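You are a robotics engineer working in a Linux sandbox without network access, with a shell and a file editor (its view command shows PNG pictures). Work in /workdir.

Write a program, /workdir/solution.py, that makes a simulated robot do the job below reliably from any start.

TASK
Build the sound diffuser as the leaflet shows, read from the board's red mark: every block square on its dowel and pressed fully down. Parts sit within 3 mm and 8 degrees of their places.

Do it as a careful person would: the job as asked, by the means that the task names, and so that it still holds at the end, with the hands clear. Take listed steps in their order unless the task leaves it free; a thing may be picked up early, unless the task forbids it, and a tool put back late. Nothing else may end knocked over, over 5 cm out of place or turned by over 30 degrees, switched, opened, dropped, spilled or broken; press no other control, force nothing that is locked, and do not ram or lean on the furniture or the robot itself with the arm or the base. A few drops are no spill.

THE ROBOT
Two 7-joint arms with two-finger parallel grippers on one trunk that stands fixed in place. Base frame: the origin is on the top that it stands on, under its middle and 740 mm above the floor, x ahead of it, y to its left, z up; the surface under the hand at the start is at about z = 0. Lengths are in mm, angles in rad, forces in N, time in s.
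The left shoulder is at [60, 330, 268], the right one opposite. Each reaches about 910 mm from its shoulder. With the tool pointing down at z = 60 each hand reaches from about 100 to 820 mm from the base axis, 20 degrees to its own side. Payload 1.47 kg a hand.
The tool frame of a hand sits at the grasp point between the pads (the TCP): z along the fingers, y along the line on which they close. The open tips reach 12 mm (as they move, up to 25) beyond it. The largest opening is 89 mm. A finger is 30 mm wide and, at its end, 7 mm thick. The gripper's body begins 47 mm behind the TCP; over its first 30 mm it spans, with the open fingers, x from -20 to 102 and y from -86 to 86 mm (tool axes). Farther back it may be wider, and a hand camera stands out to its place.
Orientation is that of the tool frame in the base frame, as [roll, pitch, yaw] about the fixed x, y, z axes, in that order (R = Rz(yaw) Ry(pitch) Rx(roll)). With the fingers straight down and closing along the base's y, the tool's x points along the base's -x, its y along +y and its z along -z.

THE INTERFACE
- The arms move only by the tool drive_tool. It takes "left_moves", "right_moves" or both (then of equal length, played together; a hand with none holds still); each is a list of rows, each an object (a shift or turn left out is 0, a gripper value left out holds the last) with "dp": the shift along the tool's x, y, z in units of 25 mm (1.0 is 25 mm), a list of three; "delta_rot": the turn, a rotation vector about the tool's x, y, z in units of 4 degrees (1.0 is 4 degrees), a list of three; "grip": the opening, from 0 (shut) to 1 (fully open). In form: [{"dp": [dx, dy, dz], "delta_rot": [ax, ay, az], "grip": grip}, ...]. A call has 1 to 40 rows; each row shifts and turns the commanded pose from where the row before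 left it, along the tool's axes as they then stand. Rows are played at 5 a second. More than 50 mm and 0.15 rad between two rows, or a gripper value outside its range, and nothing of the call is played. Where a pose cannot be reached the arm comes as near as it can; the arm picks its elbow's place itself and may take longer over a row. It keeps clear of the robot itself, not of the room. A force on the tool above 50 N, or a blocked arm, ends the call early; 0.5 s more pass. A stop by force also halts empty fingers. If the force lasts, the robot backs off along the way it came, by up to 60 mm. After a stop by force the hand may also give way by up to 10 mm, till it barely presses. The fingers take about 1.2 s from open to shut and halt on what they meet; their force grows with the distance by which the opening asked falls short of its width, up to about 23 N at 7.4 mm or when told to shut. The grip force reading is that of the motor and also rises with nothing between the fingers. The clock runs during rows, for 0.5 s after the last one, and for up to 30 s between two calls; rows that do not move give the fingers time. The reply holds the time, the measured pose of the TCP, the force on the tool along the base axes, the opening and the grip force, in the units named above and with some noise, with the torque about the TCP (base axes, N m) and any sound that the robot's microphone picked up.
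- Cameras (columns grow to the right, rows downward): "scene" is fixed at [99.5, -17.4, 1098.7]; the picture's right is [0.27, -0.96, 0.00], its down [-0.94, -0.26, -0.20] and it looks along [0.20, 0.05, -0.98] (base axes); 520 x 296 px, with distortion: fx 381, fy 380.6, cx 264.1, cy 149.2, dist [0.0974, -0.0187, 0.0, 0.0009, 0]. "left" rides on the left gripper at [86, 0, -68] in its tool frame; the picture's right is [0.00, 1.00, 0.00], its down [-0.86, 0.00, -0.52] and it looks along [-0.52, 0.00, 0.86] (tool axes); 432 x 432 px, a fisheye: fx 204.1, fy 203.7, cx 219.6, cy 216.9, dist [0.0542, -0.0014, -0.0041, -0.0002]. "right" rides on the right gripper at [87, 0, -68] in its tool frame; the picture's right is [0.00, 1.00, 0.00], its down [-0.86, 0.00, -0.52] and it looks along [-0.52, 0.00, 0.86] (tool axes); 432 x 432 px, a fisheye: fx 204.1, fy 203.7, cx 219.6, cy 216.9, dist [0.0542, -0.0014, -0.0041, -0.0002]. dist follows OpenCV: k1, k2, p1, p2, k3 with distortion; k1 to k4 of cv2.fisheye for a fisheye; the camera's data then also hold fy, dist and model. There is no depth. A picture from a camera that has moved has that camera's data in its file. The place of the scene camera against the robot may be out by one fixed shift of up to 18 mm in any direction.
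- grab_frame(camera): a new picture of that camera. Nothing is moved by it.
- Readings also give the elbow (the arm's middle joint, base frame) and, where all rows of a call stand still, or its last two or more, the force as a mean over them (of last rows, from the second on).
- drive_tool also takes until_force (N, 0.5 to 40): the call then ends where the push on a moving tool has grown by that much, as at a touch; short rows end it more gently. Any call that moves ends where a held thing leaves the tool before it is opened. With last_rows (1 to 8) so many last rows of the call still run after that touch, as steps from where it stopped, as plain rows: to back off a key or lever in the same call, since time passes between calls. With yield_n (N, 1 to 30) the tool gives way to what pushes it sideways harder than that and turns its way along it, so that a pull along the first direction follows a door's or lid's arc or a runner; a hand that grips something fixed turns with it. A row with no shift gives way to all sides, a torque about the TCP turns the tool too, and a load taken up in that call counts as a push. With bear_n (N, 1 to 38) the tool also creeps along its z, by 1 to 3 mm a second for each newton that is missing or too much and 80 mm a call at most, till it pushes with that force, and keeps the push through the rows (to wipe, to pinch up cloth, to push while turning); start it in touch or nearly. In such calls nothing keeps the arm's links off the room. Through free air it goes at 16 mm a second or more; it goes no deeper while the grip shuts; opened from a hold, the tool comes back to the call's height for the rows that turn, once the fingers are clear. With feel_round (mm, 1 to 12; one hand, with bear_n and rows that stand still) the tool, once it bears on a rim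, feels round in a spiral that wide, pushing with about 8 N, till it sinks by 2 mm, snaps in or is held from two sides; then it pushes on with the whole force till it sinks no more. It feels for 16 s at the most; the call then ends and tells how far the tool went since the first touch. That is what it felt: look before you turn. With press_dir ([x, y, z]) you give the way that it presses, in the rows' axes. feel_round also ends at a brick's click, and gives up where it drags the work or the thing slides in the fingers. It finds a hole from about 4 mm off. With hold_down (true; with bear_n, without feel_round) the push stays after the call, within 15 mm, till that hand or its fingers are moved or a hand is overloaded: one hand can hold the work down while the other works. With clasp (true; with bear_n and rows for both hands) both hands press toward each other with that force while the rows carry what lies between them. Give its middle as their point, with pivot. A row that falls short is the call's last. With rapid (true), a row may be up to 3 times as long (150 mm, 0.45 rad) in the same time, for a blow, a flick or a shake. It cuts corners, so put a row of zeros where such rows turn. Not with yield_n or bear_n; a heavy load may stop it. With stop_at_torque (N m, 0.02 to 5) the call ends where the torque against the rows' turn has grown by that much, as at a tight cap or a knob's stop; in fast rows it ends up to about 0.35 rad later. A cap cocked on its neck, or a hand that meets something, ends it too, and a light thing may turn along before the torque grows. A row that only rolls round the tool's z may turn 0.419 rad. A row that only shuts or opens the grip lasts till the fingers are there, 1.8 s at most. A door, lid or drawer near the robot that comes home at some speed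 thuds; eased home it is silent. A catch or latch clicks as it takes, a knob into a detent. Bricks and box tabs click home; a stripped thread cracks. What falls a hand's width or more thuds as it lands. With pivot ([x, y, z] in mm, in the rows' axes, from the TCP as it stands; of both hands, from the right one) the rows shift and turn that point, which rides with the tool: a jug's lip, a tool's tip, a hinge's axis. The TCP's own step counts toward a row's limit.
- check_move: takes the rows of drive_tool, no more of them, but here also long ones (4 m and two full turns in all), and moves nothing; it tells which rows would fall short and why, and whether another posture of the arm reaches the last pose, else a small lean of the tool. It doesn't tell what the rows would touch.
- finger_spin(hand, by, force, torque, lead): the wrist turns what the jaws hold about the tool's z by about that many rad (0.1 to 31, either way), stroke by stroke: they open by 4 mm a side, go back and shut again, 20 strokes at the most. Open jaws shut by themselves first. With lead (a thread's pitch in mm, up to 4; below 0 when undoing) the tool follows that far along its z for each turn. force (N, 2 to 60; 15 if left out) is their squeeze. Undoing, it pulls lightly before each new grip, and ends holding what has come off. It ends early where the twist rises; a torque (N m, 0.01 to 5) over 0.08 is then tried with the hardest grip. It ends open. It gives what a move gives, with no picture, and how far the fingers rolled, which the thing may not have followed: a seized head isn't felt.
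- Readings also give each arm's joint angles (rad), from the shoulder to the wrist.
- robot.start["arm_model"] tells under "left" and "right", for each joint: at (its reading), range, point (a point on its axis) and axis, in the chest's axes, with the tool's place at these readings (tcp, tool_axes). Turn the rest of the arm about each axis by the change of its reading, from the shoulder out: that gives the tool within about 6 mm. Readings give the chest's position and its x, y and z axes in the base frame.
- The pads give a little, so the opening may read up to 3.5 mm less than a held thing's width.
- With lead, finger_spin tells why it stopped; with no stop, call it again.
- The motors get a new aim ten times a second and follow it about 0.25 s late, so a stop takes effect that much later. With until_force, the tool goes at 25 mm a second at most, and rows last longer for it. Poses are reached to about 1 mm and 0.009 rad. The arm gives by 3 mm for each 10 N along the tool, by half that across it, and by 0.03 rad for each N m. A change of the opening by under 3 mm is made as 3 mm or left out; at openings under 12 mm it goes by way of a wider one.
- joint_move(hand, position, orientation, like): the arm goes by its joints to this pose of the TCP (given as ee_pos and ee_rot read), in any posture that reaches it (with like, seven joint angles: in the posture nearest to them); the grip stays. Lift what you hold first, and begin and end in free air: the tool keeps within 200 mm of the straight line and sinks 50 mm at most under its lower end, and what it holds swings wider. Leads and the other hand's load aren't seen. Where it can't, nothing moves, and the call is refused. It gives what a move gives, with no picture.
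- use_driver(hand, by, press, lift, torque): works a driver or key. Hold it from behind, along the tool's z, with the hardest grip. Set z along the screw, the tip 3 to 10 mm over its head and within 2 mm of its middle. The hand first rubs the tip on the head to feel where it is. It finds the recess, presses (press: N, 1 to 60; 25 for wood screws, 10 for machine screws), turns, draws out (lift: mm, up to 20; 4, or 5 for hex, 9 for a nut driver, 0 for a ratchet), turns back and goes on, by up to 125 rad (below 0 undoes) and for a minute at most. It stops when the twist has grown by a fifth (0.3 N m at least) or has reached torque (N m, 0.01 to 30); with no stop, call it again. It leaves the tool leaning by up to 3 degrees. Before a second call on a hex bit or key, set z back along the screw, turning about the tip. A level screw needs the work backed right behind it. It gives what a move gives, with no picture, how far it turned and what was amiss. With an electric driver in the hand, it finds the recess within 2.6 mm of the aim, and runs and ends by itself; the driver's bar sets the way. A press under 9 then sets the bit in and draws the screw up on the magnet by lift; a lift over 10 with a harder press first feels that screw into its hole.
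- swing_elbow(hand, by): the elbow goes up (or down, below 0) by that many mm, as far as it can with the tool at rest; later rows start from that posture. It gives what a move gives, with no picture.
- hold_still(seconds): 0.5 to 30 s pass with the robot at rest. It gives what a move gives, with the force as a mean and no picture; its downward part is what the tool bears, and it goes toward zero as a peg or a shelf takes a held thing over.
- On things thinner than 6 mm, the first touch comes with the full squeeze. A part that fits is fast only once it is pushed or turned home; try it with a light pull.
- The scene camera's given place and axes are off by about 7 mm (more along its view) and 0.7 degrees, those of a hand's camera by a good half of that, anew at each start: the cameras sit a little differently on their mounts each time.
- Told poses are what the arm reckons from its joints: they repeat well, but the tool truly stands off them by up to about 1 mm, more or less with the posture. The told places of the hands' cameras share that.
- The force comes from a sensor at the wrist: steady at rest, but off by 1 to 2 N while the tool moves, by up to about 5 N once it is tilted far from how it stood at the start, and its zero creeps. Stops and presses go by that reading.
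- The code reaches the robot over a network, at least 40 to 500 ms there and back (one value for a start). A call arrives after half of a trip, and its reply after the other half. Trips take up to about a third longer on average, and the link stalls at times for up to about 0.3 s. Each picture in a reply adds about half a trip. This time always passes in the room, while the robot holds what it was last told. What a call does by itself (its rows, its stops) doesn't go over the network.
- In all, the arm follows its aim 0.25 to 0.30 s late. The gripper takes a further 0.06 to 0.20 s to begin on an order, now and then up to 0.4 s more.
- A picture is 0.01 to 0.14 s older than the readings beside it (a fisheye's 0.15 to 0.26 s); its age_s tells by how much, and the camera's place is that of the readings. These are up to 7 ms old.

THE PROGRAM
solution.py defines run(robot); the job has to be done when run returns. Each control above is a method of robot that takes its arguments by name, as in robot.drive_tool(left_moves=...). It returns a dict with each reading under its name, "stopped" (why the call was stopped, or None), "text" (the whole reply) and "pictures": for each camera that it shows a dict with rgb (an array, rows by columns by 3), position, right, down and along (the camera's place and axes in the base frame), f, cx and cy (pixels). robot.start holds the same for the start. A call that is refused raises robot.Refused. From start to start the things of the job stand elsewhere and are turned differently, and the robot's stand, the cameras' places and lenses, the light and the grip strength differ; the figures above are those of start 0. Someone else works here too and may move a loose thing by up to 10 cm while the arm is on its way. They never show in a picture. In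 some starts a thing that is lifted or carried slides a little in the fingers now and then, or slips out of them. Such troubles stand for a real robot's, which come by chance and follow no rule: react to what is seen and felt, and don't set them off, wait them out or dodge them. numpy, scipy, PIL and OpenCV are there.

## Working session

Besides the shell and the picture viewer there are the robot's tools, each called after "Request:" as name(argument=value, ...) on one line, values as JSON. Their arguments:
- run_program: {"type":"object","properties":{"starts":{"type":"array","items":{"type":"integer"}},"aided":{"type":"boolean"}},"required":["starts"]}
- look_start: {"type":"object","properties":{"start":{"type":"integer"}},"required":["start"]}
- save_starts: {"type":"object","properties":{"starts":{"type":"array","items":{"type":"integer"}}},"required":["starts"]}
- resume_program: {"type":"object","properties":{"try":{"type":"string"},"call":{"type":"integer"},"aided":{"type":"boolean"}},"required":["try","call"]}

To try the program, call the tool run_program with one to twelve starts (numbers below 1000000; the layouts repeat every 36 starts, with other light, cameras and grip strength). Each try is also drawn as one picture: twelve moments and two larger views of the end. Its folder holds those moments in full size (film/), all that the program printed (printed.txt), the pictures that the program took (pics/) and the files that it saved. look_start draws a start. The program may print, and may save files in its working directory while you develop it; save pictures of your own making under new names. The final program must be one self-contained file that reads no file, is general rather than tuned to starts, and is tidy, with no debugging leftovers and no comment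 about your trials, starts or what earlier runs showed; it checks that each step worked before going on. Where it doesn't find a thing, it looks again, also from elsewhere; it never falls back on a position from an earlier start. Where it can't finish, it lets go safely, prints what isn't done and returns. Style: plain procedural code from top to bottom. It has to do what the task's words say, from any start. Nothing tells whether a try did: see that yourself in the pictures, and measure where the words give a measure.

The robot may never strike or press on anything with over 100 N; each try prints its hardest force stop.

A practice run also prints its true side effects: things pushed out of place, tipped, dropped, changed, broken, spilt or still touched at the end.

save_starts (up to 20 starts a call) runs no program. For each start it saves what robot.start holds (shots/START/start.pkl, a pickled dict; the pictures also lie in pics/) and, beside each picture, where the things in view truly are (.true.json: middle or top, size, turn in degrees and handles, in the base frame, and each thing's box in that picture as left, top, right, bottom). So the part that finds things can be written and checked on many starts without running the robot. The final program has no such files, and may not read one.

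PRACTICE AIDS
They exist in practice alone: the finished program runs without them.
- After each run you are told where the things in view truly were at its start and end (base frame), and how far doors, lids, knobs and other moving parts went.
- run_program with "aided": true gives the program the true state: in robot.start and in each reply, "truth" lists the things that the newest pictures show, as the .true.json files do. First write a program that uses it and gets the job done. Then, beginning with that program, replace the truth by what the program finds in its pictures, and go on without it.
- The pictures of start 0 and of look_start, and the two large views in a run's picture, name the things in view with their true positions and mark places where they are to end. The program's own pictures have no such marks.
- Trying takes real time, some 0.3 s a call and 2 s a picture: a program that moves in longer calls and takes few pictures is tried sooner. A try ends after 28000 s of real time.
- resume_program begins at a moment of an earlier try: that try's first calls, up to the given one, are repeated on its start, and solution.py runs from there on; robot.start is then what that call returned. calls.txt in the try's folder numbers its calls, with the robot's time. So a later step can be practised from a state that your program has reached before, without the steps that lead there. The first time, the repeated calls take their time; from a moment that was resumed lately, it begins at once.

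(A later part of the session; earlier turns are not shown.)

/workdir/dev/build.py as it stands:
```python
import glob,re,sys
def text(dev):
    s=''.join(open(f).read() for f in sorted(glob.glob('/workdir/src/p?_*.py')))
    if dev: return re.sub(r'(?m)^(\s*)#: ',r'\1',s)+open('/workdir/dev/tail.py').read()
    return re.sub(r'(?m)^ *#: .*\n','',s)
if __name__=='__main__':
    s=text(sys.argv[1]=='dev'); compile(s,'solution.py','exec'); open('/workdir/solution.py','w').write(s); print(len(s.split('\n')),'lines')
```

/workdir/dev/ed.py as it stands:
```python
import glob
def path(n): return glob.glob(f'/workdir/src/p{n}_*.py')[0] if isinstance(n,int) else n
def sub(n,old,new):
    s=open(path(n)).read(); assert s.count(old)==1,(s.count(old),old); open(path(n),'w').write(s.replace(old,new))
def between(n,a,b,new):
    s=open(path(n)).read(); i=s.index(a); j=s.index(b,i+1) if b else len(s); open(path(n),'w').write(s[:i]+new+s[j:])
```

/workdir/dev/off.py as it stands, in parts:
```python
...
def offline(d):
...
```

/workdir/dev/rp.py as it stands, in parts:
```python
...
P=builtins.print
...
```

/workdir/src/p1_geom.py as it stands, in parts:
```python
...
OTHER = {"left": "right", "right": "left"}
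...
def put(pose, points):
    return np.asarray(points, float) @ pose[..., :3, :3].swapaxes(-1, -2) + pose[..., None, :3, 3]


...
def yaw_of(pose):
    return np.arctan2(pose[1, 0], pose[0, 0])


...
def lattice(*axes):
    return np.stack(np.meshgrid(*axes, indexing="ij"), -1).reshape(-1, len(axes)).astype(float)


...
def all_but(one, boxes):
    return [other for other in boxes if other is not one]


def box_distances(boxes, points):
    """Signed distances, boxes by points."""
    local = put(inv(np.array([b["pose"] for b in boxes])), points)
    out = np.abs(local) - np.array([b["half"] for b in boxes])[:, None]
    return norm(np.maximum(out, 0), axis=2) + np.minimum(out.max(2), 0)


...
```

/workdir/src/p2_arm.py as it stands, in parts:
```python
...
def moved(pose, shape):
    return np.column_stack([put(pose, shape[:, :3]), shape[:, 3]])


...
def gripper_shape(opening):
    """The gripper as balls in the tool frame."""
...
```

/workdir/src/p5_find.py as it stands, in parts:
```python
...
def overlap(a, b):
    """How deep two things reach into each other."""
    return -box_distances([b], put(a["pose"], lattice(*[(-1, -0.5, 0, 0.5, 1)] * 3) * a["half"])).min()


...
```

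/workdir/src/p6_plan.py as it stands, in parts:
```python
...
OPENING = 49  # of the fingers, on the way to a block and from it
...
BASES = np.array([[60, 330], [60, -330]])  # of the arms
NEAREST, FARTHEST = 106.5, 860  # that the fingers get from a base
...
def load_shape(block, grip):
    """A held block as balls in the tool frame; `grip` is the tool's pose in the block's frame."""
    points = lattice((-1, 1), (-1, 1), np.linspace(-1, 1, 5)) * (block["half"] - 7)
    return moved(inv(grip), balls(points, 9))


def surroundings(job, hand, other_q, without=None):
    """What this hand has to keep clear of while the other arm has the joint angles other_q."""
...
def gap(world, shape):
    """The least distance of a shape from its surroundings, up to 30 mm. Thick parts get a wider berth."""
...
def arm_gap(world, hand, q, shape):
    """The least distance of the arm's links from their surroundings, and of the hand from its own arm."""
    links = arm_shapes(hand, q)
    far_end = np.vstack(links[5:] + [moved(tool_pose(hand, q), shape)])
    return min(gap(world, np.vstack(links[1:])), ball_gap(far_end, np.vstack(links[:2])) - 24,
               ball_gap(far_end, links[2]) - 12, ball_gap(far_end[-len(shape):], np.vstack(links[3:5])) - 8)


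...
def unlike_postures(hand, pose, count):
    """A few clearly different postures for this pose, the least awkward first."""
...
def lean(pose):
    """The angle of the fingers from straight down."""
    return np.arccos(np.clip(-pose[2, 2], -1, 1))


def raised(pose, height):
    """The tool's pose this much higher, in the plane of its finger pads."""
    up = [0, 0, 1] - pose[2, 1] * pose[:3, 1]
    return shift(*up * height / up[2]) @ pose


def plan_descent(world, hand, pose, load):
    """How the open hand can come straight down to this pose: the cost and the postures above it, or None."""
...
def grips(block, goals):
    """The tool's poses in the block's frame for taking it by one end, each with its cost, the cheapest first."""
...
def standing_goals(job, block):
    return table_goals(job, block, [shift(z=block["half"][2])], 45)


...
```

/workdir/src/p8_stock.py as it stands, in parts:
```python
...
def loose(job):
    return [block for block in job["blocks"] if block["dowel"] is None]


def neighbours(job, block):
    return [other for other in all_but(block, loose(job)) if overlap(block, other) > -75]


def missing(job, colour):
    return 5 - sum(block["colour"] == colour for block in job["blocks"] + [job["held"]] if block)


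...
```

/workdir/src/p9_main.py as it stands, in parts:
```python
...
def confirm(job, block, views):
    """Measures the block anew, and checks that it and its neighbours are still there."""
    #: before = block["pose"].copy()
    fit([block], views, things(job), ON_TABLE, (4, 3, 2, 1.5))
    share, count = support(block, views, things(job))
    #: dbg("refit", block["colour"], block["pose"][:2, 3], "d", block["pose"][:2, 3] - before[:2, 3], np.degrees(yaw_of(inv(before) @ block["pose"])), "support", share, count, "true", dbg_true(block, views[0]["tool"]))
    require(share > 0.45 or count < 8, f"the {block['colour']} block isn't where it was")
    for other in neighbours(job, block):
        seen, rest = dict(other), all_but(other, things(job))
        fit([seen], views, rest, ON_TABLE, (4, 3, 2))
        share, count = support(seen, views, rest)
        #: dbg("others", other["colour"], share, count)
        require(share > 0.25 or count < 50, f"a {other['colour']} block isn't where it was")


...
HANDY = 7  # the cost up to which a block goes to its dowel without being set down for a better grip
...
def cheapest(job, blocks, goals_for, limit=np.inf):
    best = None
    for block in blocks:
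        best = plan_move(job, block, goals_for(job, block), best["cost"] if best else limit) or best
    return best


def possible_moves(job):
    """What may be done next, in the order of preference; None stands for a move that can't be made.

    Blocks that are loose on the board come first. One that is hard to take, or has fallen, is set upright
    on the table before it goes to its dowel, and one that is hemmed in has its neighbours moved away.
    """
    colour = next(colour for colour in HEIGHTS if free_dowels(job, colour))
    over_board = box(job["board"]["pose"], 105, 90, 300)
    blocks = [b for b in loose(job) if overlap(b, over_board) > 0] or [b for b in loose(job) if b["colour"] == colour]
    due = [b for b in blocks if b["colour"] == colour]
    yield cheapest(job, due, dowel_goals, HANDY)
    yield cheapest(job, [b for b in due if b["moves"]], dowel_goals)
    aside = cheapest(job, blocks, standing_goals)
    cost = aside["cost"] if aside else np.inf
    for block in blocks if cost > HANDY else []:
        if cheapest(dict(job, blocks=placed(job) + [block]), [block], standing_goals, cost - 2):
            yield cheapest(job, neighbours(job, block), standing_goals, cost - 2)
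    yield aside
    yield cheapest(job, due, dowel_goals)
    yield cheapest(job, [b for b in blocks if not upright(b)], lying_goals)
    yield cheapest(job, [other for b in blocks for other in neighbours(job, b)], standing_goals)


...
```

```bash
cd /workdir/dev; cat > q18.py <<'E'
from off import *
import collections
for d,xy in (('018_start36',(167,302)),('020_start55',(163,381))):
  job,V=offline(d)
  b=min(job['blocks'],key=lambda b:norm(b['pose'][:2,3]-xy)); P(d,b['pose'][:3,3],np.degrees(yaw_of(b['pose'])),[(o['colour'],o['pose'][:2,3]) for o in neighbours(job,b)])
  pts=job['clutter'].data; dd=box_distances([b],pts)[0]; P((dd<90).sum(),pts[dd<90][::max(1,(dd<90).sum()//8)])
  G=standing_goals(job,b); job['blocks']=[b]
  h='left'; w=surroundings(job,h,job['rest'][OTHER[h]],b); n=0
  for c,g in grips(b,G):
    pose=b['pose']@g; sh=gripper_shape(OPENING)
    f=cdist(BASES,put(pose,lattice([0],(-28.5,-18.5,18.5,28.5),[0]))[:,:2]).min()
    if f<NEAREST or n>9: continue
    n+=1
    gs=[gap(w,moved(raised(pose,r),sh)) for r in (0,20,45,80)]
    qs=list(unlike_postures(h,pose,14))
    P('%.1f'%c,g[:3,3],round(np.degrees(lean(pose))),'%.0f'%f,np.array(gs).round(),[round(arm_gap(w,h,q,sh)) for q in qs],bool(plan_descent(w,h,pose,load_shape(b,g))))
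E
python3 q18.py
```

```text
018_start36 [167.57 302.48  15.  ] 54.050253210881756 []
0 []
1.5 [-0.   -2.97 21.86] 12 107 [11. 30. 30. 30.] [-35, -68, -35, -35, -50, -35, -35, -35, -35, -35, -35, -35, -35, -35] False
1.5 [ 0.   -2.97 21.86] 12 107 [11. 30. 30. 30.] [-34, -68, -28, 5, -50, 1, 5, -29, 5, -28, 5, 5, -30, -29] True
2.0 [ 0.   -6.   19.27] 0 110 [11. 30. 30. 30.] [-67, -10, -52, -10, -27, -67, -10, -52, -10, -10] False
2.0 [-0.   -6.   19.27] 0 110 [11. 30. 30. 30.] [-67, -44, -44, -52, -44, -44, -67, -44, -52, -44, -44, -44] False
3.1 [-0.   -6.03 23.34] 25 110 [11. 30. 30. 30.] [-16, -40, -52, -16, -53, -16, -16, -16, -20, -21, -16, -16, -16, -16] False
3.1 [ 0.   -6.03 23.34] 25 110 [11. 30. 30. 30.] [18, -8, 18, -40, 18, -52, 18, -53, -16, -20, -21, -10, 4, 13] True
3.5 [ 0.   -3.03 21.86] 12 107 [11. 30. 30. 30.] [] False
3.5 [-0.   -3.03 21.86] 12 107 [11. 30. 30. 30.] [] False
3.5 [ 0.   -8.97 21.86] 12 113 [11. 30. 30. 30.] [-29, -64, -22, 11, -48, 7, 11, -23, 11, -26, 11, 11, -24, -23] True
3.5 [-0.   -8.97 21.86] 12 113 [11. 30. 30. 30.] [-31, -64, -31, -31, -48, -31, -31, -31, -31, -31, -31, -31, -31, -31] False
  guess beige [448.83  35.01  15.45] 0.3502361463849453
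  guess grey [ 366.39 -113.56   52.98] 0.4861214989285813
020_start55 [163.47 380.87  27.5 ] 9.05691833364922 [('teal', array([224.12, 432.3 ]))]
0 []
0.0 [ 0.    0.   31.77] 0 110 [30 30 30 30] [-14, -70, -54, -14, -28, -14, -70, -14, -54, -14] False
0.0 [-0.   -0.   31.77] 0 110 [30 30 30 30] [-49, -70, -49, -54, -49, -49, -49, -70, -49, -54, -49] False
1.5 [-2.97  0.   34.36] 12 107 [30 30 30 30] [] False
1.5 [-2.97 -0.   34.36] 12 107 [30 30 30 30] [] False
1.5 [ 2.97 -0.   34.36] 12 113 [30 30 30 30] [-36, -36, -36, -48, -36, -36, -36, -36, -36, -36, -36, -36, -36, -36] False
1.5 [ 2.97  0.   34.36] 12 113 [30 30 30 30] [7, 7, 7, -48, -27, 7, -29, 7, -29, -30, 7, -30, 7, -29] True
2.0 [ 6.    0.   31.77] 0 116 [30 30 30 30] [-9, -67, -55, -9, -9, -32, -67, -9, -55, -9] False
2.0 [ 6.   -0.   31.77] 0 116 [30 30 30 30] [-46, -67, -46, -55, -46, -46, -46, -67, -46, -55, -46, -46] False
3.1 [ 6.03 -0.   35.84] 25 116 [30 30 30 30] [-15, -15, -30, -15, -34, -15, -15, -15, -15, -15, -15, -15, -15, -15] False
3.1 [ 6.03  0.   35.84] 25 116 [30 30 30 30] [23, 23, 23, 11, 23, -13, 23, -31, 23, 23, -34, 18, 23, 23] True
```

```bash
cd /workdir/dev; cat > q18.py <<'E'
from off import *
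for d,xy in (('018_start36',(167,302)),('020_start55',(163,381))):
  job,V=offline(d)
  b=min(job['blocks'],key=lambda b:norm(b['pose'][:2,3]-xy))
  P(sorted([(round(-overlap(b,o)),o['colour'],*o['pose'][:2,3].round()) for o in all_but(b,job['blocks'])])[:3])
  for J in (job,dict(job,blocks=[b])):
    for G in (dowel_goals,standing_goals):
        p=cheapest(J,[b],G); P(d,len(J['blocks']),G.__name__,p and (p['cost'],p['grip'][:3,3],p['pick']['cost']))
E
python3 q18.py | sed 's/np.float64//g'
```

```text
[(76, 'grey', (284.0), (267.0)), (116, 'teal', (315.0), (380.0)), (146, 'brown', (357.0), (254.0))]
018_start36 20 dowel_goals None
018_start36 20 standing_goals None
018_start36 1 dowel_goals ((6.206555837060555), array([ -0.  , -12.03,  23.34]), (0.5239496924723149))
018_start36 1 standing_goals ((6.331725760473858), array([ -0.  , -12.03,  23.34]), (0.5239496924723149))
  guess beige [448.83  35.01  15.45] 0.3502361463849453
  guess grey [ 366.39 -113.56   52.98] 0.4861214989285813
[(32, 'teal', (224.0), (432.0)), (91, 'grey', (300.0), (390.0)), (120, 'teal', (302.0), (468.0))]
020_start55 20 dowel_goals ((16.175444547322105), array([22.  ,  0.  , 27.77]), (8.159208112884224))
020_start55 20 standing_goals ((16.175444545305403), array([22.  ,  0.  , 27.77]), (8.159208112884224))
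020_start55 1 dowel_goals ((3.9448522713537026), array([ 6.03,  0.  , 35.84]), (0.12881340133513985))
020_start55 1 standing_goals ((3.9569276950095547), array([ 6.03,  0.  , 35.84]), (0.12881340133513985))
```

```bash
cd /workdir/dev; cat > e_d.py <<'E'
from ed import *
between(9,'''    cost = aside["cost"] if aside''','''    yield aside''','''    limit = aside["cost"] - 2 if aside else np.inf
    for block in blocks if limit > HANDY - 2 else []:
        yield cheapest(job, in_the_way(job, block, limit), standing_goals, limit)
''')
sub(9,'''for other in neighbours(job, b)], standing_goals)''','''for other in neighbours(job, b, 75)], standing_goals)''')
sub(9,'''    for other in neighbours(job, block):''','''    for other in neighbours(job, block, 90):''')
sub(9,'''def possible_moves(job):''','''def in_the_way(job, block, limit):
    """A list with a neighbour that has to go before the block can be moved under the limit; else it is empty."""
    for other in neighbours(job, block, 130):
        job = dict(job, blocks=all_but(other, job["blocks"]))
        if cheapest(job, [block], standing_goals, limit):
            return [other]
    return []


def possible_moves(job):''')
between(8,'def neighbours(','def missing(','''def neighbours(job, block, reach):
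    """The loose blocks within this distance, the nearest first."""
    near = [other for other in all_but(block, loose(job)) if overlap(block, other) > -reach]
    return sorted(near, key=lambda other: -overlap(block, other))


''')
E
python3 e_d.py && python3 build.py dev && (timeout 560 python3 off.py 018_start41 018_start63  018_start36 018_start39 018_start37 > /tmp/o1.txt 2>&1 & timeout 560 python3 off.py 018_start48 018_start57 020_start55 018_start47 018_start40 > /tmp/o2.txt 2>&1; wait; cat /tmp/o1.txt /tmp/o2.txt)
```

```text
1555 lines
018_start41 20 [0.28 0.33 0.36 0.36] 5s
   beige [ 123. -255.] right 25 [28.  0.] 14.6 None [ 185. -680.] 1s
018_start63 20 [0.3  0.31 0.32 0.33] 4s
   beige [ 162. -328.] right 35 [26.  0.] 14.4 None [170. 130.] 2s
018_start36 20 [0.29 0.32 0.36 0.37] 5s
   grey [284. 267.] left 0 [0. 0.] 0.1 None [ 200. -125.] 2s
   beige [168. 302.] left 25 [ -0. -12.] 6.1 18 [363.   9.] 1s
  guess beige [570.12 249.4   14.83] 0.2437958774098166
018_start39 20 [0.25 0.31 0.33 0.39] 10s
   teal [ 79. 235.] left 25 [ -0. -18.] 9.0 None [335. 190.] 1s
018_start37 20 [0.26 0.29 0.3  0.3 ] 5s
   beige [ 473. -445.] right 25 [ 0. -6.] 4.1 12 [ 303. -195.] 1s
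   beige [372.  11.] right 0 [ 0. -6.] 5.0 18 [ 377. -236.] 0s
  guess beige [227.26 250.84  14.09] 0.27363373834955657
018_start48 20 [0.27 0.29 0.37 0.4 ] 10s
   grey [292. 244.] right 0 [0. 0.] 0.2 None [ 425. -260.] 3s
018_start57 20 [0.29 0.36 0.37 0.37] 5s
   grey [ 73. 204.] left 25 [ 0. -6.] 3.6 None [230.  55.] 2s
   beige [145. 260.] left 35 [ -0. -14.] 9.0 None [215. 175.] 1s
   teal [ 181. -309.] right 25 [ 0. -0.] 6.8 4 [ 180. -197.] 1s
  guess beige [448.83  35.01  15.45] 0.3502361463849453
  guess grey [ 366.39 -113.56   52.98] 0.4861214989285813
020_start55 20 [0.31 0.32 0.33 0.33] 15s
   beige [516. 362.] left 0 [-6.  0.] 5.3 18 [194. 108.] 0s
   grey [300. 390.] left 0 [0. 0.] 0.2 None [275. -65.] 2s
018_start47 20 [0.28 0.31 0.31 0.31] 4s
   teal [ 86. 417.] left 25 [24.  0.] 9.7 None [350. 265.] 1s
018_start40 20 [0.3  0.32 0.34 0.38] 4s
   beige [ 349. -117.] left 12 [-3. -0.] 6.1 18 [386.  27.] 0s
   teal [149. 376.] left 35 [8. 0.] 7.2 None [185. -20.] 1s
```

Request:
run_program(starts=[78,79,80,81,82,85,86,87,88,89,90,92], aided=true)

```text
start 78: the program ran to its end; ended at 1374 s after 687 calls; force stops 0; side effects: none; picture: runs/021_start78/film.png
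truly, at the start (base frame, mm): dowel board middle [289.0, -336.0, 16.0], turned 3.0 degrees; beige block middle [406.0, -32.0, 15.0], turned 33.0 degrees; beige block middle [349.0, -486.0, 15.0], turned 137.0 degrees; beige block middle [141.0, 44.0, 15.0], turned -68.0 degrees; beige block middle [204.0, -560.0, 15.0], turned 131.0 degrees; beige block middle [429.0, -519.0, 15.0], turned -38.0 degrees; teal block middle [335.0, -166.0, 28.0], turned 35.0 degrees; teal block middle [476.0, -589.0, 28.0], turned -56.0 degrees; teal block middle [295.0, -102.0, 28.0], turned 106.0 degrees; teal block middle [307.0, -21.0, 28.0], turned 165.0 degrees; teal block middle [151.0, -134.0, 28.0], turned -118.0 degrees; brown block middle [395.0, -740.0, 40.0], turned -38.0 degrees; brown block middle [476.0, -279.0, 40.0], turned -92.0 degrees; brown block middle [493.0, -444.0, 40.0], turned -128.0 degrees; brown block middle [456.0, -359.0, 40.0], turned -18.0 degrees; brown block middle [88.0, -552.0, 40.0], turned 41.0 degrees
truly, at the end (base frame, mm): dowel board middle [289.0, -335.0, 16.0], turned 3.0 degrees; beige block middle [288.0, -311.0, 36.0], turned 3.0 degrees; beige block middle [329.0, -386.0, 36.0], turned 93.0 degrees; beige block middle [248.0, -275.0, 36.0], turned -87.0 degrees; beige block middle [364.0, -308.0, 36.0], turned 93.0 degrees; beige block middle [214.0, -353.0, 36.0], turned 3.0 degrees; teal block middle [324.0, -272.0, 49.0], turned 3.0 degrees; teal block middle [289.0, -349.0, 49.0], turned -88.0 degrees; teal block middle [253.0, -389.0, 49.0], turned 92.0 degrees; teal block middle [365.0, -346.0, 49.0], turned 92.0 degrees; teal block middle [212.0, -315.0, 49.0], turned 93.0 degrees; brown block middle [210.0, -277.0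, 61.0], turned 93.0 degrees; brown block middle [251.0, -351.0, 61.0], turned -87.0 degrees; brown block middle [291.0, -387.0, 61.0], turned -177.0 degrees; brown block middle [326.0, -310.0, 61.0], turned -88.0 degrees; brown block middle [367.0, -384.0, 61.0], turned 3.0 degrees
[441] Setback: the right hand stopped on its way up
[687] The diffuser is built: each block is pressed home on its dowel.
clock 1374 real 1002

start 79: the program ran to its end; ended at 1066 s after 613 calls; force stops 0; side effects: none; picture: runs/021_start79/film.png
truly, at the start (base frame, mm): dowel board middle [300.0, -299.0, 16.0], turned -89.0 degrees; beige block middle [393.0, -18.0, 15.0], turned -112.0 degrees; beige block middle [396.0, -503.0, 15.0], turned 153.0 degrees; beige block middle [333.0, 117.0, 15.0], turned -12.0 degrees; beige block middle [13.0, -584.0, 15.0], turned 45.0 degrees; beige block middle [82.0, -194.0, 15.0], turned 166.0 degrees; teal block middle [259.0, -5.0, 28.0], turned 178.0 degrees; teal block middle [371.0, -656.0, 28.0], turned -80.0 degrees; teal block middle [264.0, -121.0, 28.0], turned -1.0 degrees; teal block middle [134.0, -96.0, 28.0], turned 59.0 degrees; teal block middle [171.0, -9.0, 28.0], turned 147.0 degrees; brown block middle [320.0, -529.0, 40.0], turned 171.0 degrees; brown block middle [441.0, -124.0, 40.0], turned -137.0 degrees; brown block middle [230.0, -509.0, 40.0], turned -71.0 degrees; brown block middle [82.0, -498.0, 40.0], turned -145.0 degrees; brown block middle [248.0, -633.0, 40.0], turned 153.0 degrees
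truly, at the end (base frame, mm): dowel board middle [299.0, -299.0, 16.0], turned -89.0 degrees; beige block middle [360.0, -259.0, 36.0], turned -179.0 degrees; beige block middle [248.0, -338.0, 36.0], turned 91.0 degrees; beige block middle [284.0, -223.0, 36.0], turned -88.0 degrees; beige block middle [323.0, -298.0, 36.0], turned 92.0 degrees; beige block middle [325.0, -374.0, 36.0], turned 92.0 degrees; teal block middle [322.0, -222.0, 49.0], turned -179.0 degrees; teal block middle [362.0, -335.0, 49.0], turned 1.0 degrees; teal block middle [285.0, -299.0, 49.0], turned 1.0 degrees; teal block middle [246.0, -262.0, 49.0], turned 91.0 degrees; teal block middle [287.0, -375.0, 49.0], turned 92.0 degrees; brown block middle [284.0, -261.0, 61.0], turned -178.0 degrees; brown block middle [360.0, -221.0, 61.0], turned -179.0 degrees; brown block middle [247.0, -300.0, 61.0], turned 1.0 degrees; brown block middle [249.0, -376.0, 61.0], turned -89.0 degrees; brown block middle [324.0, -336.0, 61.0], turned -179.0 degrees
[613] The diffuser is built: each block is pressed home on its dowel.
clock 1066 real 803

start 80: the program ran to its end; ended at 1027 s after 604 calls; force stops 0; side effects: none; picture: runs/021_start80/film.png
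truly, at the start (base frame, mm): dowel board middle [332.0, -330.0, 16.0], turned -97.0 degrees; beige block middle [148.0, -433.0, 15.0], turned 61.0 degrees; beige block middle [455.0, -617.0, 15.0], turned -46.0 degrees; beige block middle [417.0, 27.0, 15.0], turned -117.0 degrees; beige block middle [248.0, -624.0, 15.0], turned 114.0 degrees; beige block middle [65.0, -561.0, 15.0], turned 88.0 degrees; teal block middle [348.0, 18.0, 28.0], turned -68.0 degrees; teal block middle [381.0, -519.0, 28.0], turned 52.0 degrees; teal block middle [172.0, -15.0, 28.0], turned -92.0 degrees; teal block middle [242.0, -30.0, 28.0], turned 28.0 degrees; teal block middle [468.0, -108.0, 28.0], turned 4.0 degrees; brown block middle [197.0, -547.0, 40.0], turned -68.0 degrees; brown block middle [520.0, 10.0, 40.0], turned -44.0 degrees; brown block middle [484.0, -287.0, 40.0], turned 148.0 degrees; brown block middle [474.0, -536.0, 40.0], turned 173.0 degrees; brown block middle [373.0, -648.0, 40.0], turned -166.0 degrees
truly, at the end (base frame, mm): dowel board middle [332.0, -330.0, 16.0], turned -96.0 degrees; beige block middle [348.0, -409.0, 36.0], turned -6.0 degrees; beige block middle [327.0, -253.0, 36.0], turned 174.0 degrees; beige block middle [276.0, -362.0, 36.0], turned 173.0 degrees; teal block middle [318.0, -329.0, 49.0], turned -96.0 degrees; teal block middle [285.0, -287.0, 49.0], turned 83.0 degrees; teal block middle [310.0, -404.0, 49.0], turned 174.0 degrees; teal block middle [390.0, -375.0, 49.0], turned -96.0 degrees; teal block middle [364.0, -258.0, 49.0], turned -6.0 degrees; brown block middle [352.0, -371.0, 61.0], turned -6.0 degrees; brown block middle [272.0, -400.0, 61.0], turned -96.0 degrees; brown block middle [402.0,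 -262.0, 61.0], turned 174.0 degrees; brown block middle [322.0, -291.0, 61.0], turned 174.0 degrees; brown block middle [280.0, -325.0, 61.0], turned -96.0 degrees; grey block middle [385.0, -413.0, 74.0], turned -6.0 degrees; grey block middle [289.0, -249.0, 74.0], turned 84.0 degrees
[604] The diffuser is built: each block is pressed home on its dowel.
clock 1027 real 761

start 81: the program ran to its end; ended at 1326 s after 713 calls; force stops 0; side effects: none; picture: runs/021_start81/film.png
truly, at the start (base frame, mm): dowel board middle [381.0, 36.0, 16.0], turned -107.0 degrees; beige block middle [521.0, 356.0, 15.0], turned 3.0 degrees; beige block middle [247.0, -229.0, 15.0], turned 70.0 degrees; beige block middle [462.0, 300.0, 15.0], turned 169.0 degrees; beige block middle [450.0, -249.0, 15.0], turned -35.0 degrees; beige block middle [108.0, 12.0, 15.0], turned -86.0 degrees; teal block middle [316.0, 267.0, 28.0], turned -127.0 degrees; teal block middle [558.0, -259.0, 28.0], turned 179.0 degrees; teal block middle [428.0, 445.0, 28.0], turned -41.0 degrees; teal block middle [202.0, 228.0, 28.0], turned -165.0 degrees; teal block middle [392.0, 345.0, 28.0], turned 150.0 degrees; brown block middle [213.0, 32.0, 40.0], turned -126.0 degrees; brown block middle [173.0, 100.0, 40.0], turned -135.0 degrees; brown block middle [442.0, -156.0, 40.0], turned -157.0 degrees; brown block middle [377.0, -187.0, 40.0], turned 171.0 degrees; brown block middle [383.0, -329.0, 40.0], turned -39.0 degrees
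truly, at the end (base frame, mm): dowel board middle [380.0, 36.0, 16.0], turned -107.0 degrees; beige block middle [319.0, 15.0, 36.0], turned -18.0 degrees; beige block middle [403.0, 28.0, 36.0], turned 72.0 degrees; beige block middle [451.0, 53.0, 36.0], turned 162.0 degrees; beige block middle [390.0, 112.0, 36.0], turned -17.0 degrees; beige block middle [381.0, -44.0, 36.0], turned -17.0 degrees; teal block middle [428.0, -19.0, 49.0], turned 163.0 degrees; teal block middle [426.0, 101.0, 49.0], turned -107.0 degrees; teal block middle [367.0, 40.0, 49.0], turned -108.0 degrees; teal block middle [344.0, -33.0, 49.0], turned 163.0 degrees; teal block middle [342.0, 87.0, 49.0], turned 73.0 degrees; brown block middle [308.0, -21.0, 61.0], turned -107.0 degrees; brown block middle [462.0, 90.0, 61.0], turned 163.0 degrees; brown block middle [378.0, 76.0, 61.0], turned -107.0 degrees; brown block middle [331.0, 51.0, 61.0], turned 163.0 degrees; brown block middle [392.0, -8.0, 61.0], turned -18.0 degrees
[55] Setback: the beige block isn't where it was
[216] Setback: no block that is due can be taken
[713] The diffuser is built: each block is pressed home on its dowel.
clock 1326 real 999

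start 82: the program ran to its end; ended at 1044 s after 621 calls; force stops 0; side effects: none; picture: runs/021_start82/film.png
truly, at the start (base frame, mm): dowel board middle [319.0, -42.0, 16.0], turned -86.0 degrees; beige block middle [342.0, 140.0, 15.0], turned -47.0 degrees; beige block middle [470.0, -399.0, 15.0], turned -103.0 degrees; beige block middle [472.0, 83.0, 15.0], turned 2.0 degrees; beige block middle [192.0, -274.0, 15.0], turned 101.0 degrees; beige block middle [166.0, -89.0, 15.0], turned 168.0 degrees; teal block middle [229.0, 159.0, 28.0], turned -69.0 degrees; teal block middle [500.0, -273.0, 28.0], turned -6.0 degrees; teal block middle [261.0, 293.0, 28.0], turned -148.0 degrees; teal block middle [394.0, 214.0, 28.0], turned 87.0 degrees; teal block middle [523.0, 256.0, 28.0], turned -125.0 degrees; brown block middle [301.0, -477.0, 40.0], turned 16.0 degrees; brown block middle [492.0, -57.0, 40.0], turned -91.0 degrees; brown block middle [463.0, -159.0, 40.0], turned 37.0 degrees; brown block middle [144.0, -199.0, 40.0], turned -143.0 degrees; brown block middle [304.0, -355.0, 40.0], turned 37.0 degrees
truly, at the end (base frame, mm): dowel board middle [318.0, -41.0, 16.0], turned -86.0 degrees; beige block middle [269.0, -83.0, 36.0], turned -86.0 degrees; beige block middle [348.0, -115.0, 36.0], turned 5.0 degrees; teal block middle [263.0, -7.0, 49.0], turned 4.0 degrees; teal block middle [304.0, -42.0, 49.0], turned -176.0 degrees; teal block middle [383.0, -75.0, 49.0], turned 94.0 degrees; teal block middle [310.0, -118.0, 49.0], turned -175.0 degrees; brown block middle [272.0, -121.0, 61.0], turned 94.0 degrees; brown block middle [301.0, -4.0, 61.0], turned -86.0 degrees; brown block middle [266.0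, -45.0, 61.0], turned 4.0 degrees; brown block middle [374.0, 39.0, 61.0], turned -86.0 degrees; brown block middle [345.0, -77.0, 61.0], turned 95.0 degrees; grey block middle [386.0, -112.0, 74.0], turned -86.0 degrees; grey block middle [307.0, -80.0, 74.0], turned 4.0 degrees; grey block middle [339.0, -2.0, 74.0], turned -86.0 degrees; grey block middle [261.0, 31.0, 74.0], turned 4.0 degrees
[621] The diffuser is built: each block is pressed home on its dowel.
clock 1044 real 857

start 85: the program ran to its end; ended at 1139 s after 591 calls; force stops 0; side effects: none; picture: runs/021_start85/film.png
truly, at the start (base frame, mm): dowel board middle [344.0, 61.0, 16.0], turned -88.0 degrees; beige block middle [493.0, 293.0, 15.0], turned -125.0 degrees; beige block middle [148.0, -121.0, 15.0], turned -121.0 degrees; beige block middle [192.0, 484.0, 15.0], turned -96.0 degrees; beige block middle [173.0, -191.0, 15.0], turned 120.0 degrees; beige block middle [192.0, -54.0, 15.0], turned 66.0 degrees; teal block middle [470.0, 394.0, 28.0], turned -100.0 degrees; teal block middle [372.0, -250.0, 28.0], turned -24.0 degrees; teal block middle [478.0, 199.0, 28.0], turned 6.0 degrees; teal block middle [272.0, 356.0, 28.0], turned -130.0 degrees; teal block middle [303.0, 471.0, 28.0], turned -17.0 degrees; brown block middle [339.0, -87.0, 40.0], turned -7.0 degrees; brown block middle [182.0, 287.0, 40.0], turned -175.0 degrees; brown block middle [265.0, -111.0, 40.0], turned 47.0 degrees; brown block middle [285.0, -239.0, 40.0], turned 92.0 degrees; brown block middle [472.0, -142.0, 40.0], turned -57.0 degrees
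truly, at the end (base frame, mm): dowel board middle [343.0, 61.0, 16.0], turned -88.0 degrees; beige block middle [367.0, 61.0, 36.0], turned -178.0 degrees; beige block middle [327.0, 136.0, 36.0], turned -88.0 degrees; beige block middle [292.0, 21.0, 36.0], turned -179.0 degrees; beige block middle [369.0, -14.0, 36.0], turned 91.0 degrees; beige block middle [404.0, 101.0, 36.0], turned -179.0 degrees; teal block middle [329.0, 60.0, 49.0], turned -178.0 degrees; teal block middle [290.0, 97.0, 49.0], turned 92.0 degrees; teal block middle [365.0, 137.0, 49.0], turned 2.0 degrees; teal block middle [332.0, -16.0, 49.0], turned -179.0 degrees; teal block middle [406.0, 25.0, 49.0], turned -89.0 degrees; brown block middle [403.0, 139.0, 61.0], turned 2.0 degrees; brown block middle [294.0, -17.0, 61.0], turned 91.0 degrees; brown block middle [328.0, 98.0, 61.0], turned 91.0 degrees; brown block middle [291.0, 59.0, 61.0], turned 91.0 degrees; brown block middle [368.0, 24.0, 61.0], turned -88.0 degrees
[591] The diffuser is built: each block is pressed home on its dowel.
clock 1138 real 864

start 86: the program ran to its end; ended at 994 s after 611 calls; force stops 0; side effects: none; picture: runs/021_start86/film.png
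truly, at the start (base frame, mm): dowel board middle [196.0, 59.0, 16.0], turned -164.0 degrees; beige block middle [392.0, 108.0, 15.0], turned -61.0 degrees; beige block middle [379.0, -289.0, 15.0], turned -29.0 degrees; beige block middle [526.0, 321.0, 15.0], turned -179.0 degrees; beige block middle [231.0, -365.0, 15.0], turned 73.0 degrees; beige block middle [390.0, 34.0, 15.0], turned -79.0 degrees; teal block middle [144.0, 242.0, 28.0], turned 90.0 degrees; teal block middle [476.0, -24.0, 28.0], turned -174.0 degrees; teal block middle [298.0, 243.0, 28.0], turned -44.0 degrees; teal block middle [458.0, 221.0, 28.0], turned -142.0 degrees; teal block middle [280.0, 366.0, 28.0], turned 89.0 degrees; brown block middle [388.0, -143.0, 40.0], turned -60.0 degrees; brown block middle [376.0, 250.0, 40.0], turned 113.0 degrees; brown block middle [463.0, -89.0, 40.0], turned -27.0 degrees; brown block middle [314.0, -149.0, 40.0], turned -37.0 degrees; brown block middle [404.0, -26.0, 40.0], turned -90.0 degrees
truly, at the end (base frame, mm): dowel board middle [196.0, 59.0, 16.0], turned -164.0 degrees; beige block middle [265.0, 93.0, 36.0], turned -74.0 degrees; beige block middle [202.0, 36.0, 36.0], turned 16.0 degrees; beige block middle [129.0, 15.0, 36.0], turned -165.0 degrees; beige block middle [145.0, 99.0, 36.0], turned 16.0 degrees; beige block middle [249.0, 10.0, 36.0], turned -74.0 degrees; teal block middle [119.0, 52.0, 49.0], turned -164.0 degrees; teal block middle [176.0, -11.0, 49.0], turned -164.0 degrees; teal block middle [276.0, 57.0, 49.0], turned -74.0 degrees; teal block middle [218.0, 119.0, 49.0], turned -164.0 degrees; teal block middle [192.0, 72.0, 49.0], turned 16.0 degrees; brown block middle [166.0, 26.0, 61.0], turned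 -74.0 degrees; brown block middle [229.0, 83.0, 61.0], turned 106.0 degrees; brown block middle [109.0, 88.0, 61.0], turned -74.0 degrees; brown block middle [182.0, 109.0, 61.0], turned -74.0 degrees; brown block middle [286.0, 20.0, 61.0], turned -75.0 degrees
[611] The diffuser is built: each block is pressed home on its dowel.
clock 994 real 789

start 87: the program ran to its end; ended at 1064 s after 602 calls; force stops 0; side effects: none; picture: runs/021_start87/film.png
truly, at the start (base frame, mm): dowel board middle [342.0, 104.0, 16.0], turned -89.0 degrees; beige block middle [485.0, 160.0, 15.0], turned -45.0 degrees; beige block middle [153.0, -132.0, 15.0], turned 73.0 degrees; beige block middle [285.0, 428.0, 15.0], turned -51.0 degrees; beige block middle [244.0, -266.0, 15.0], turned 111.0 degrees; beige block middle [401.0, -179.0, 15.0], turned 104.0 degrees; teal block middle [357.0, 407.0, 28.0], turned 143.0 degrees; teal block middle [249.0, -164.0, 28.0], turned -100.0 degrees; teal block middle [439.0, 474.0, 28.0], turned -26.0 degrees; teal block middle [281.0, 329.0, 28.0], turned -107.0 degrees; teal block middle [375.0, 509.0, 28.0], turned 6.0 degrees; brown block middle [334.0, -225.0, 40.0], turned 113.0 degrees; brown block middle [466.0, 309.0, 40.0], turned -113.0 degrees; brown block middle [351.0, -291.0, 40.0], turned 105.0 degrees; brown block middle [244.0, -54.0, 40.0], turned -176.0 degrees; brown block middle [406.0, -60.0, 40.0], turned 64.0 degrees
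truly, at the end (base frame, mm): dowel board middle [342.0, 104.0, 16.0], turned -89.0 degrees; beige block middle [327.0, 180.0, 36.0], turned -89.0 degrees; beige block middle [290.0, 65.0, 36.0], turned -180.0 degrees; beige block middle [367.0, 28.0, 36.0], turned 91.0 degrees; teal block middle [365.0, 180.0, 49.0], turned 91.0 degrees; teal block middle [289.0, 141.0, 49.0], turned -89.0 degrees; teal block middle [328.0, 104.0, 49.0], turned -90.0 degrees; teal block middle [329.0, 28.0, 49.0], turned -179.0 degrees; teal block middle [404.0, 67.0, 49.0], turned -89.0 degrees; brown block middle [291.0, 27.0, 61.0], turned -180.0 degrees; brown block middle [290.0, 103.0, 61.0], turned -179.0 degrees; brown block middle [366.0, 66.0, 61.0], turned -179.0 degrees; brown block middle [327.0, 142.0, 61.0], turned -180.0 degrees; brown block middle [403.0, 181.0, 61.0], turned 91.0 degrees; grey block middle [405.0, 29.0, 74.0], turned 0.0 degrees; grey block middle [289.0, 179.0, 74.0], turned -180.0 degrees
[602] The diffuser is built: each block is pressed home on its dowel.
clock 1064 real 810

start 88: the program ran to its end; ended at 1084 s after 619 calls; force stops 0; side effects: none; picture: runs/021_start88/film.png
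truly, at the start (base frame, mm): dowel board middle [263.0, -45.0, 16.0], turned 8.0 degrees; beige block middle [398.0, 187.0, 15.0], turned -53.0 degrees; beige block middle [469.0, -339.0, 15.0], turned 57.0 degrees; beige block middle [427.0, 318.0, 15.0], turned -61.0 degrees; beige block middle [177.0, -436.0, 15.0], turned 19.0 degrees; beige block middle [382.0, -457.0, 15.0], turned -63.0 degrees; teal block middle [195.0, 315.0, 28.0], turned -66.0 degrees; teal block middle [404.0, -306.0, 28.0], turned -178.0 degrees; teal block middle [456.0, 48.0, 28.0], turned 136.0 degrees; teal block middle [154.0, 119.0, 28.0], turned -1.0 degrees; teal block middle [381.0, 104.0, 28.0], turned -57.0 degrees; brown block middle [303.0, -314.0, 40.0], turned -43.0 degrees; brown block middle [480.0, -87.0, 40.0], turned -92.0 degrees; brown block middle [432.0, -250.0, 40.0], turned -97.0 degrees; brown block middle [243.0, -216.0, 40.0], turned 178.0 degrees; brown block middle [433.0, -172.0, 40.0], turned 174.0 degrees
truly, at the end (base frame, mm): dowel board middle [264.0, -45.0, 16.0], turned 8.0 degrees; beige block middle [190.0, -69.0, 36.0], turned -82.0 degrees; beige block middle [217.0, 11.0, 36.0], turned -82.0 degrees; beige block middle [308.0, -92.0, 36.0], turned 8.0 degrees; teal block middle [341.0, -49.0, 49.0], turned -172.0 degrees; teal block middle [233.0, -102.0, 49.0], turned -172.0 degrees; teal block middle [265.0, -59.0, 49.0], turned 98.0 degrees; teal block middle [185.0, -32.0, 49.0], turned 8.0 degrees; brown block middle [346.0, -86.0, 61.0], turned 8.0 degrees; brown block middle [228.0, -64.0, 61.0], turned -82.0 degrees; brown block middle [298.0, -16.0, 61.0], turned -82.0 degrees; brown block middle [180.0, 6.0, 61.0], turned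 -172.0 degrees; brown block middle [271.0, -97.0, 61.0], turned -172.0 degrees; grey block middle [255.0, 16.0, 74.0], turned 98.0 degrees; grey block middle [223.0, -27.0, 74.0], turned -172.0 degrees; grey block middle [330.0, 26.0, 74.0], turned -82.0 degrees
[619] The diffuser is built: each block is pressed home on its dowel.
clock 1084 real 826

start 89: the program ran to its end; ended at 1146 s after 629 calls; force stops 0; side effects: none; picture: runs/021_start89/film.png
truly, at the start (base frame, mm): dowel board middle [345.0, -10.0, 16.0], turned -90.0 degrees; beige block middle [320.0, 172.0, 15.0], turned 99.0 degrees; beige block middle [485.0, -196.0, 15.0], turned -100.0 degrees; beige block middle [470.0, 205.0, 15.0], turned 21.0 degrees; beige block middle [473.0, -333.0, 15.0], turned 95.0 degrees; beige block middle [259.0, -226.0, 15.0], turned -31.0 degrees; teal block middle [179.0, -25.0, 28.0], turned -66.0 degrees; teal block middle [290.0, -324.0, 28.0], turned -83.0 degrees; teal block middle [542.0, 199.0, 28.0], turned 138.0 degrees; teal block middle [199.0, 126.0, 28.0], turned 105.0 degrees; teal block middle [308.0, 351.0, 28.0], turned -3.0 degrees; brown block middle [493.0, -12.0, 40.0], turned -83.0 degrees; brown block middle [379.0, 260.0, 40.0], turned 135.0 degrees; brown block middle [392.0, -286.0, 40.0], turned -99.0 degrees; brown block middle [155.0, -105.0, 40.0], turned 12.0 degrees; brown block middle [376.0, -458.0, 40.0], turned -15.0 degrees
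truly, at the end (base frame, mm): dowel board middle [345.0, -10.0, 16.0], turned -90.0 degrees; beige block middle [331.0, 66.0, 36.0], turned 90.0 degrees; beige block middle [369.0, -10.0, 36.0], turned -90.0 degrees; beige block middle [370.0, -86.0, 36.0], turned -89.0 degrees; beige block middle [294.0, -48.0, 36.0], turned -180.0 degrees; teal block middle [369.0, 66.0, 49.0], turned 0.0 degrees; teal block middle [293.0, 28.0, 49.0], turned 0.0 degrees; teal block middle [408.0, -48.0, 49.0], turned 90.0 degrees; teal block middle [332.0, -86.0, 49.0], turned 90.0 degrees; teal block middle [331.0, -10.0, 49.0], turned -90.0 degrees; brown block middle [331.0, 28.0, 61.0], turned -90.0 degrees; brown block middle [407.0, 66.0, 61.0], turned 90.0 degrees; brown block middle [370.0, -48.0, 61.0], turned -90.0 degrees; brown block middle [293.0, -10.0, 61.0], turned 1.0 degrees; brown block middle [294.0, -86.0, 61.0], turned 0.0 degrees; grey block middle [407.0, -10.0, 74.0], turned 0.0 degrees
[206] Setback: the teal block isn't where it was
[629] The diffuser is built: each block is pressed home on its dowel.
clock 1146 real 883

start 90: the program ran to its end; ended at 1048 s after 649 calls; force stops 0; side effects: none; picture: runs/021_start90/film.png
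truly, at the start (base frame, mm): dowel board middle [343.0, -40.0, 16.0], turned -90.0 degrees; beige block middle [545.0, 227.0, 15.0], turned 19.0 degrees; beige block middle [288.0, -250.0, 15.0], turned 151.0 degrees; beige block middle [281.0, 317.0, 15.0], turned 135.0 degrees; beige block middle [128.0, -174.0, 15.0], turned -7.0 degrees; beige block middle [397.0, -339.0, 15.0], turned 83.0 degrees; teal block middle [254.0, 155.0, 28.0], turned -106.0 degrees; teal block middle [467.0, -342.0, 28.0], turned -60.0 degrees; teal block middle [177.0, 200.0, 28.0], turned -57.0 degrees; teal block middle [434.0, 170.0, 28.0], turned -36.0 degrees; teal block middle [190.0, 81.0, 28.0], turned 17.0 degrees; brown block middle [179.0, -52.0, 40.0], turned 47.0 degrees; brown block middle [497.0, 107.0, 40.0], turned -10.0 degrees; brown block middle [410.0, -226.0, 40.0], turned 94.0 degrees; brown block middle [251.0, -415.0, 40.0], turned -161.0 degrees; brown block middle [205.0, -215.0, 40.0], turned -55.0 degrees
truly, at the end (base frame, mm): dowel board middle [343.0, -40.0, 16.0], turned -90.0 degrees; beige block middle [329.0, 36.0, 36.0], turned -180.0 degrees; beige block middle [366.0, -116.0, 36.0], turned 0.0 degrees; beige block middle [290.0, -78.0, 36.0], turned 90.0 degrees; teal block middle [328.0, -116.0, 49.0], turned -90.0 degrees; teal block middle [367.0, 36.0, 49.0], turned -90.0 degrees; teal block middle [291.0, -2.0, 49.0], turned 0.0 degrees; brown block middle [329.0, -2.0, 61.0], turned 90.0 degrees; brown block middle [405.0, 36.0, 61.0], turned 0.0 degrees; brown block middle [291.0, -40.0, 61.0], turned 90.0 degrees; brown block middle [290.0, -116.0, 61.0], turned 180.0 degrees; brown block middle [366.0, -78.0, 61.0], turned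 -90.0 degrees; grey block middle [291.0, 36.0, 74.0], turned 180.0 degrees; grey block middle [328.0, -78.0, 74.0], turned 0.0 degrees; grey block middle [405.0, -40.0, 74.0], turned 180.0 degrees; grey block middle [404.0, -116.0, 74.0], turned 180.0 degrees
[163] Setback: the beige block isn't where it was
[649] The diffuser is built: each block is pressed home on its dowel.
clock 1048 real 832

start 92: the program ran to its end; ended at 1391 s after 814 calls; force stops 0; side effects: none; picture: runs/021_start92/film.png
truly, at the start (base frame, mm): dowel board middle [251.0, -189.0, 16.0], turned -1.0 degrees; beige block middle [441.0, -64.0, 15.0], turned 157.0 degrees; beige block middle [310.0, -443.0, 15.0], turned 135.0 degrees; beige block middle [159.0, 19.0, 15.0], turned -20.0 degrees; beige block middle [464.0, -340.0, 15.0], turned -91.0 degrees; beige block middle [460.0, -605.0, 15.0], turned -104.0 degrees; teal block middle [524.0, 36.0, 28.0], turned -123.0 degrees; teal block middle [382.0, -403.0, 28.0], turned -176.0 degrees; teal block middle [194.0, 128.0, 28.0], turned 42.0 degrees; teal block middle [311.0, 116.0, 28.0], turned -29.0 degrees; teal block middle [98.0, -146.0, 28.0], turned -127.0 degrees; brown block middle [410.0, -241.0, 40.0], turned -169.0 degrees; brown block middle [475.0, -282.0, 40.0], turned -167.0 degrees; brown block middle [177.0, -402.0, 40.0], turned -124.0 degrees; brown block middle [249.0, -488.0, 40.0], turned 87.0 degrees; brown block middle [135.0, -563.0, 40.0], turned -6.0 degrees
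truly, at the end (base frame, mm): dowel board middle [251.0, -188.0, 16.0], turned -1.0 degrees; beige block middle [251.0, -164.0, 36.0], turned 179.0 degrees; beige block middle [288.0, -241.0, 36.0], turned 179.0 degrees; beige block middle [214.0, -126.0, 36.0], turned -1.0 degrees; beige block middle [327.0, -166.0, 36.0], turned 89.0 degrees; beige block middle [175.0, -201.0, 36.0], turned 89.0 degrees; teal block middle [251.0, -202.0, 49.0], turned 179.0 degrees; teal block middle [326.0, -204.0, 49.0], turned 179.0 degrees; teal block middle [290.0, -127.0, 49.0], turned -1.0 degrees; teal block middle [175.0, -163.0, 49.0], turned -91.0 degrees; teal block middle [212.0, -239.0, 49.0], turned 178.0 degrees; brown block middle [176.0, -125.0, 61.0], turned -91.0 degrees; brown block middle [213.0, -201.0, 61.0], turned 179.0 degrees; brown block middle [326.0, -242.0, 61.0], turned -91.0 degrees; brown block middle [250.0, -240.0, 61.0], turned 179.0 degrees; brown block middle [289.0, -165.0, 61.0], turned 179.0 degrees
[114] Setback: the right hand stopped on its way up
[367] Setback: the teal block isn't where it was
[691] Setback: the right arm stopped on its way: stopped (right hand): the held thing left the tool; the commanded pose is now the
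[814] The diffuser is built: each block is pressed home on its dowel.
clock 1391 real 1037
```

View /workdir/runs/021_start92/film.png

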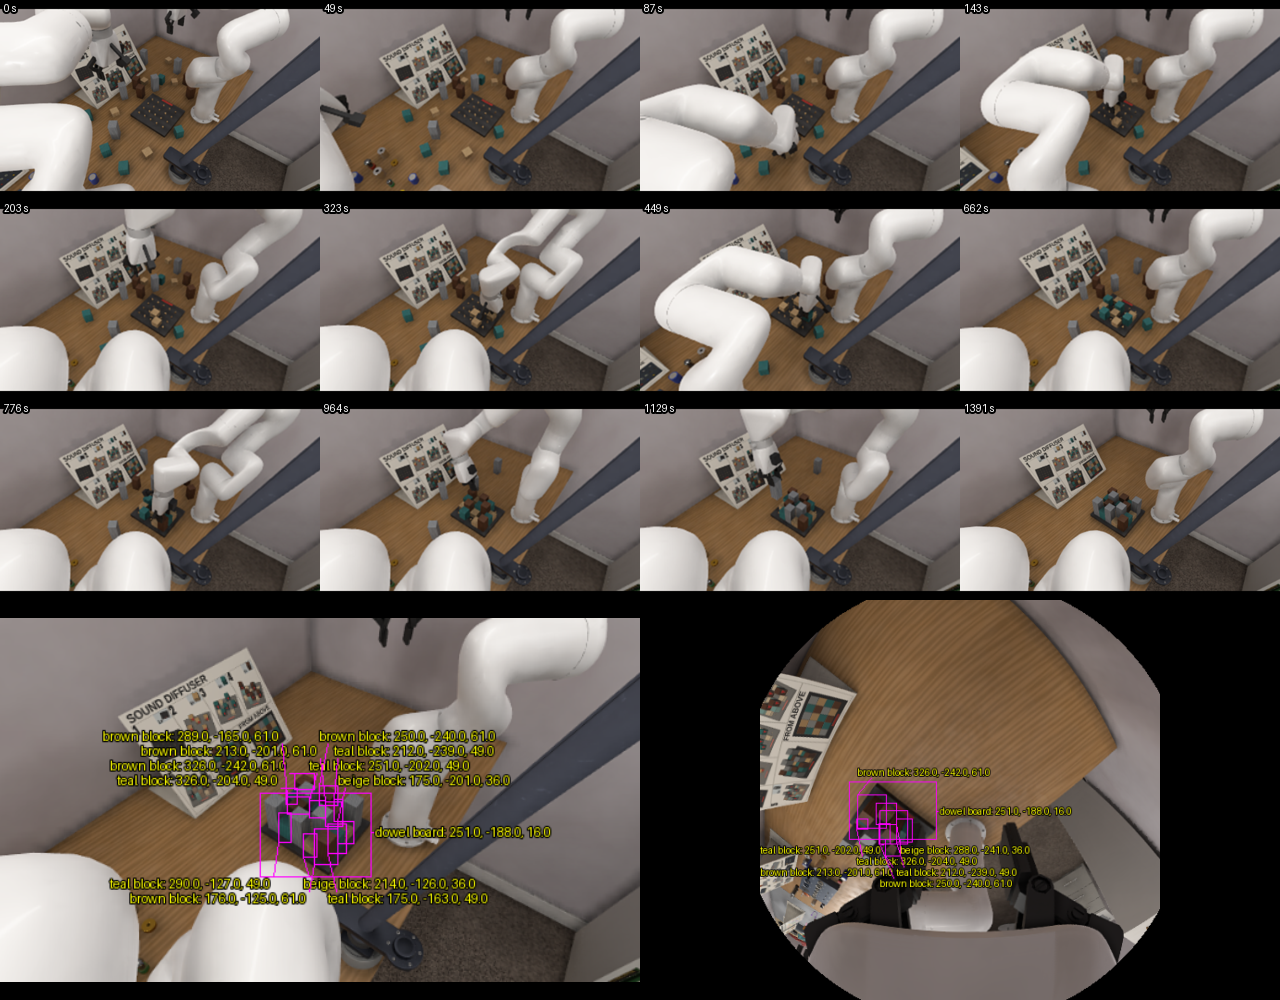

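```bash
cd /workdir; cp -r src /tmp/src_bak_c; cd runs; grep -h "text:" 021_*/dbg.txt 020_*/dbg.txt | sed 's/^[0-9]* p[0-9]* [0-9]*s *//; s/[0-9][0-9.]*/N/g; s/left\|right/H/g' | cut -c1-150 | sort | uniq -c | sort -rn | head -20; grep -c "NO ROUTE\|REFUSED" 021_*/dbg.txt | tr '\n' ' '; ls 021_start92 021_start92/film
```

```text
    390 text: every row is in reach
    355 text: stopped in row N (H hand): the force on the tool changed by as much as was asked; the commanded pose now lies on the row's line, as far along as
    336 text: heard: snap | stopped in row N (H hand): the force on the tool changed by as much as was asked; the commanded pose now lies on the row's line, a
    311 text: head pan, tilt: [N, N]
     21 text: head pan, tilt: [N, N] | stopped in row N (H hand): the force on the tool changed by as much as was asked; the commanded pose now lies on the ro
     20 text: head pan, tilt: [N, N] | heard: snap | stopped in row N (H hand): the force on the tool changed by as much as was asked; the commanded pose now 
      4 text: heard: snap
      3 text: heard: thud | stopped (H hand): the held thing H the tool; the commanded pose is now the measured one
      2 text: stopped in row N (H hand): the held thing H the tool; the commanded pose is now the measured one
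      2 text: heard: thud | stopped in row N (H hand): the held thing H the tool; the commanded pose is now the measured one
      1 text: the H wrist leant on something, up to N N | stopped in row N (H hand): the force on the tool changed by as much as was asked; the commanded pose
021_start78/dbg.txt:0 021_start79/dbg.txt:0 021_start80/dbg.txt:0 021_start81/dbg.txt:0 021_start82/dbg.txt:0 021_start85/dbg.txt:0 021_start86/dbg.txt:0 021_start87/dbg.txt:0 021_start88/dbg.txt:0 021_start89/dbg.txt:0 021_start90/dbg.txt:0 021_start92/dbg.txt:0 021_start92:
calls.pkl
calls.txt
dbg.txt
film
film.png
pics
printed.txt
solution.py

021_start92/film:
00_0s.png
01_49s.png
02_87s.png
03_143s.png
04_203s.png
05_323s.png
06_449s.png
07_662s.png
08_776s.png
09_964s.png
10_1129s.png
11_1391s.png
```

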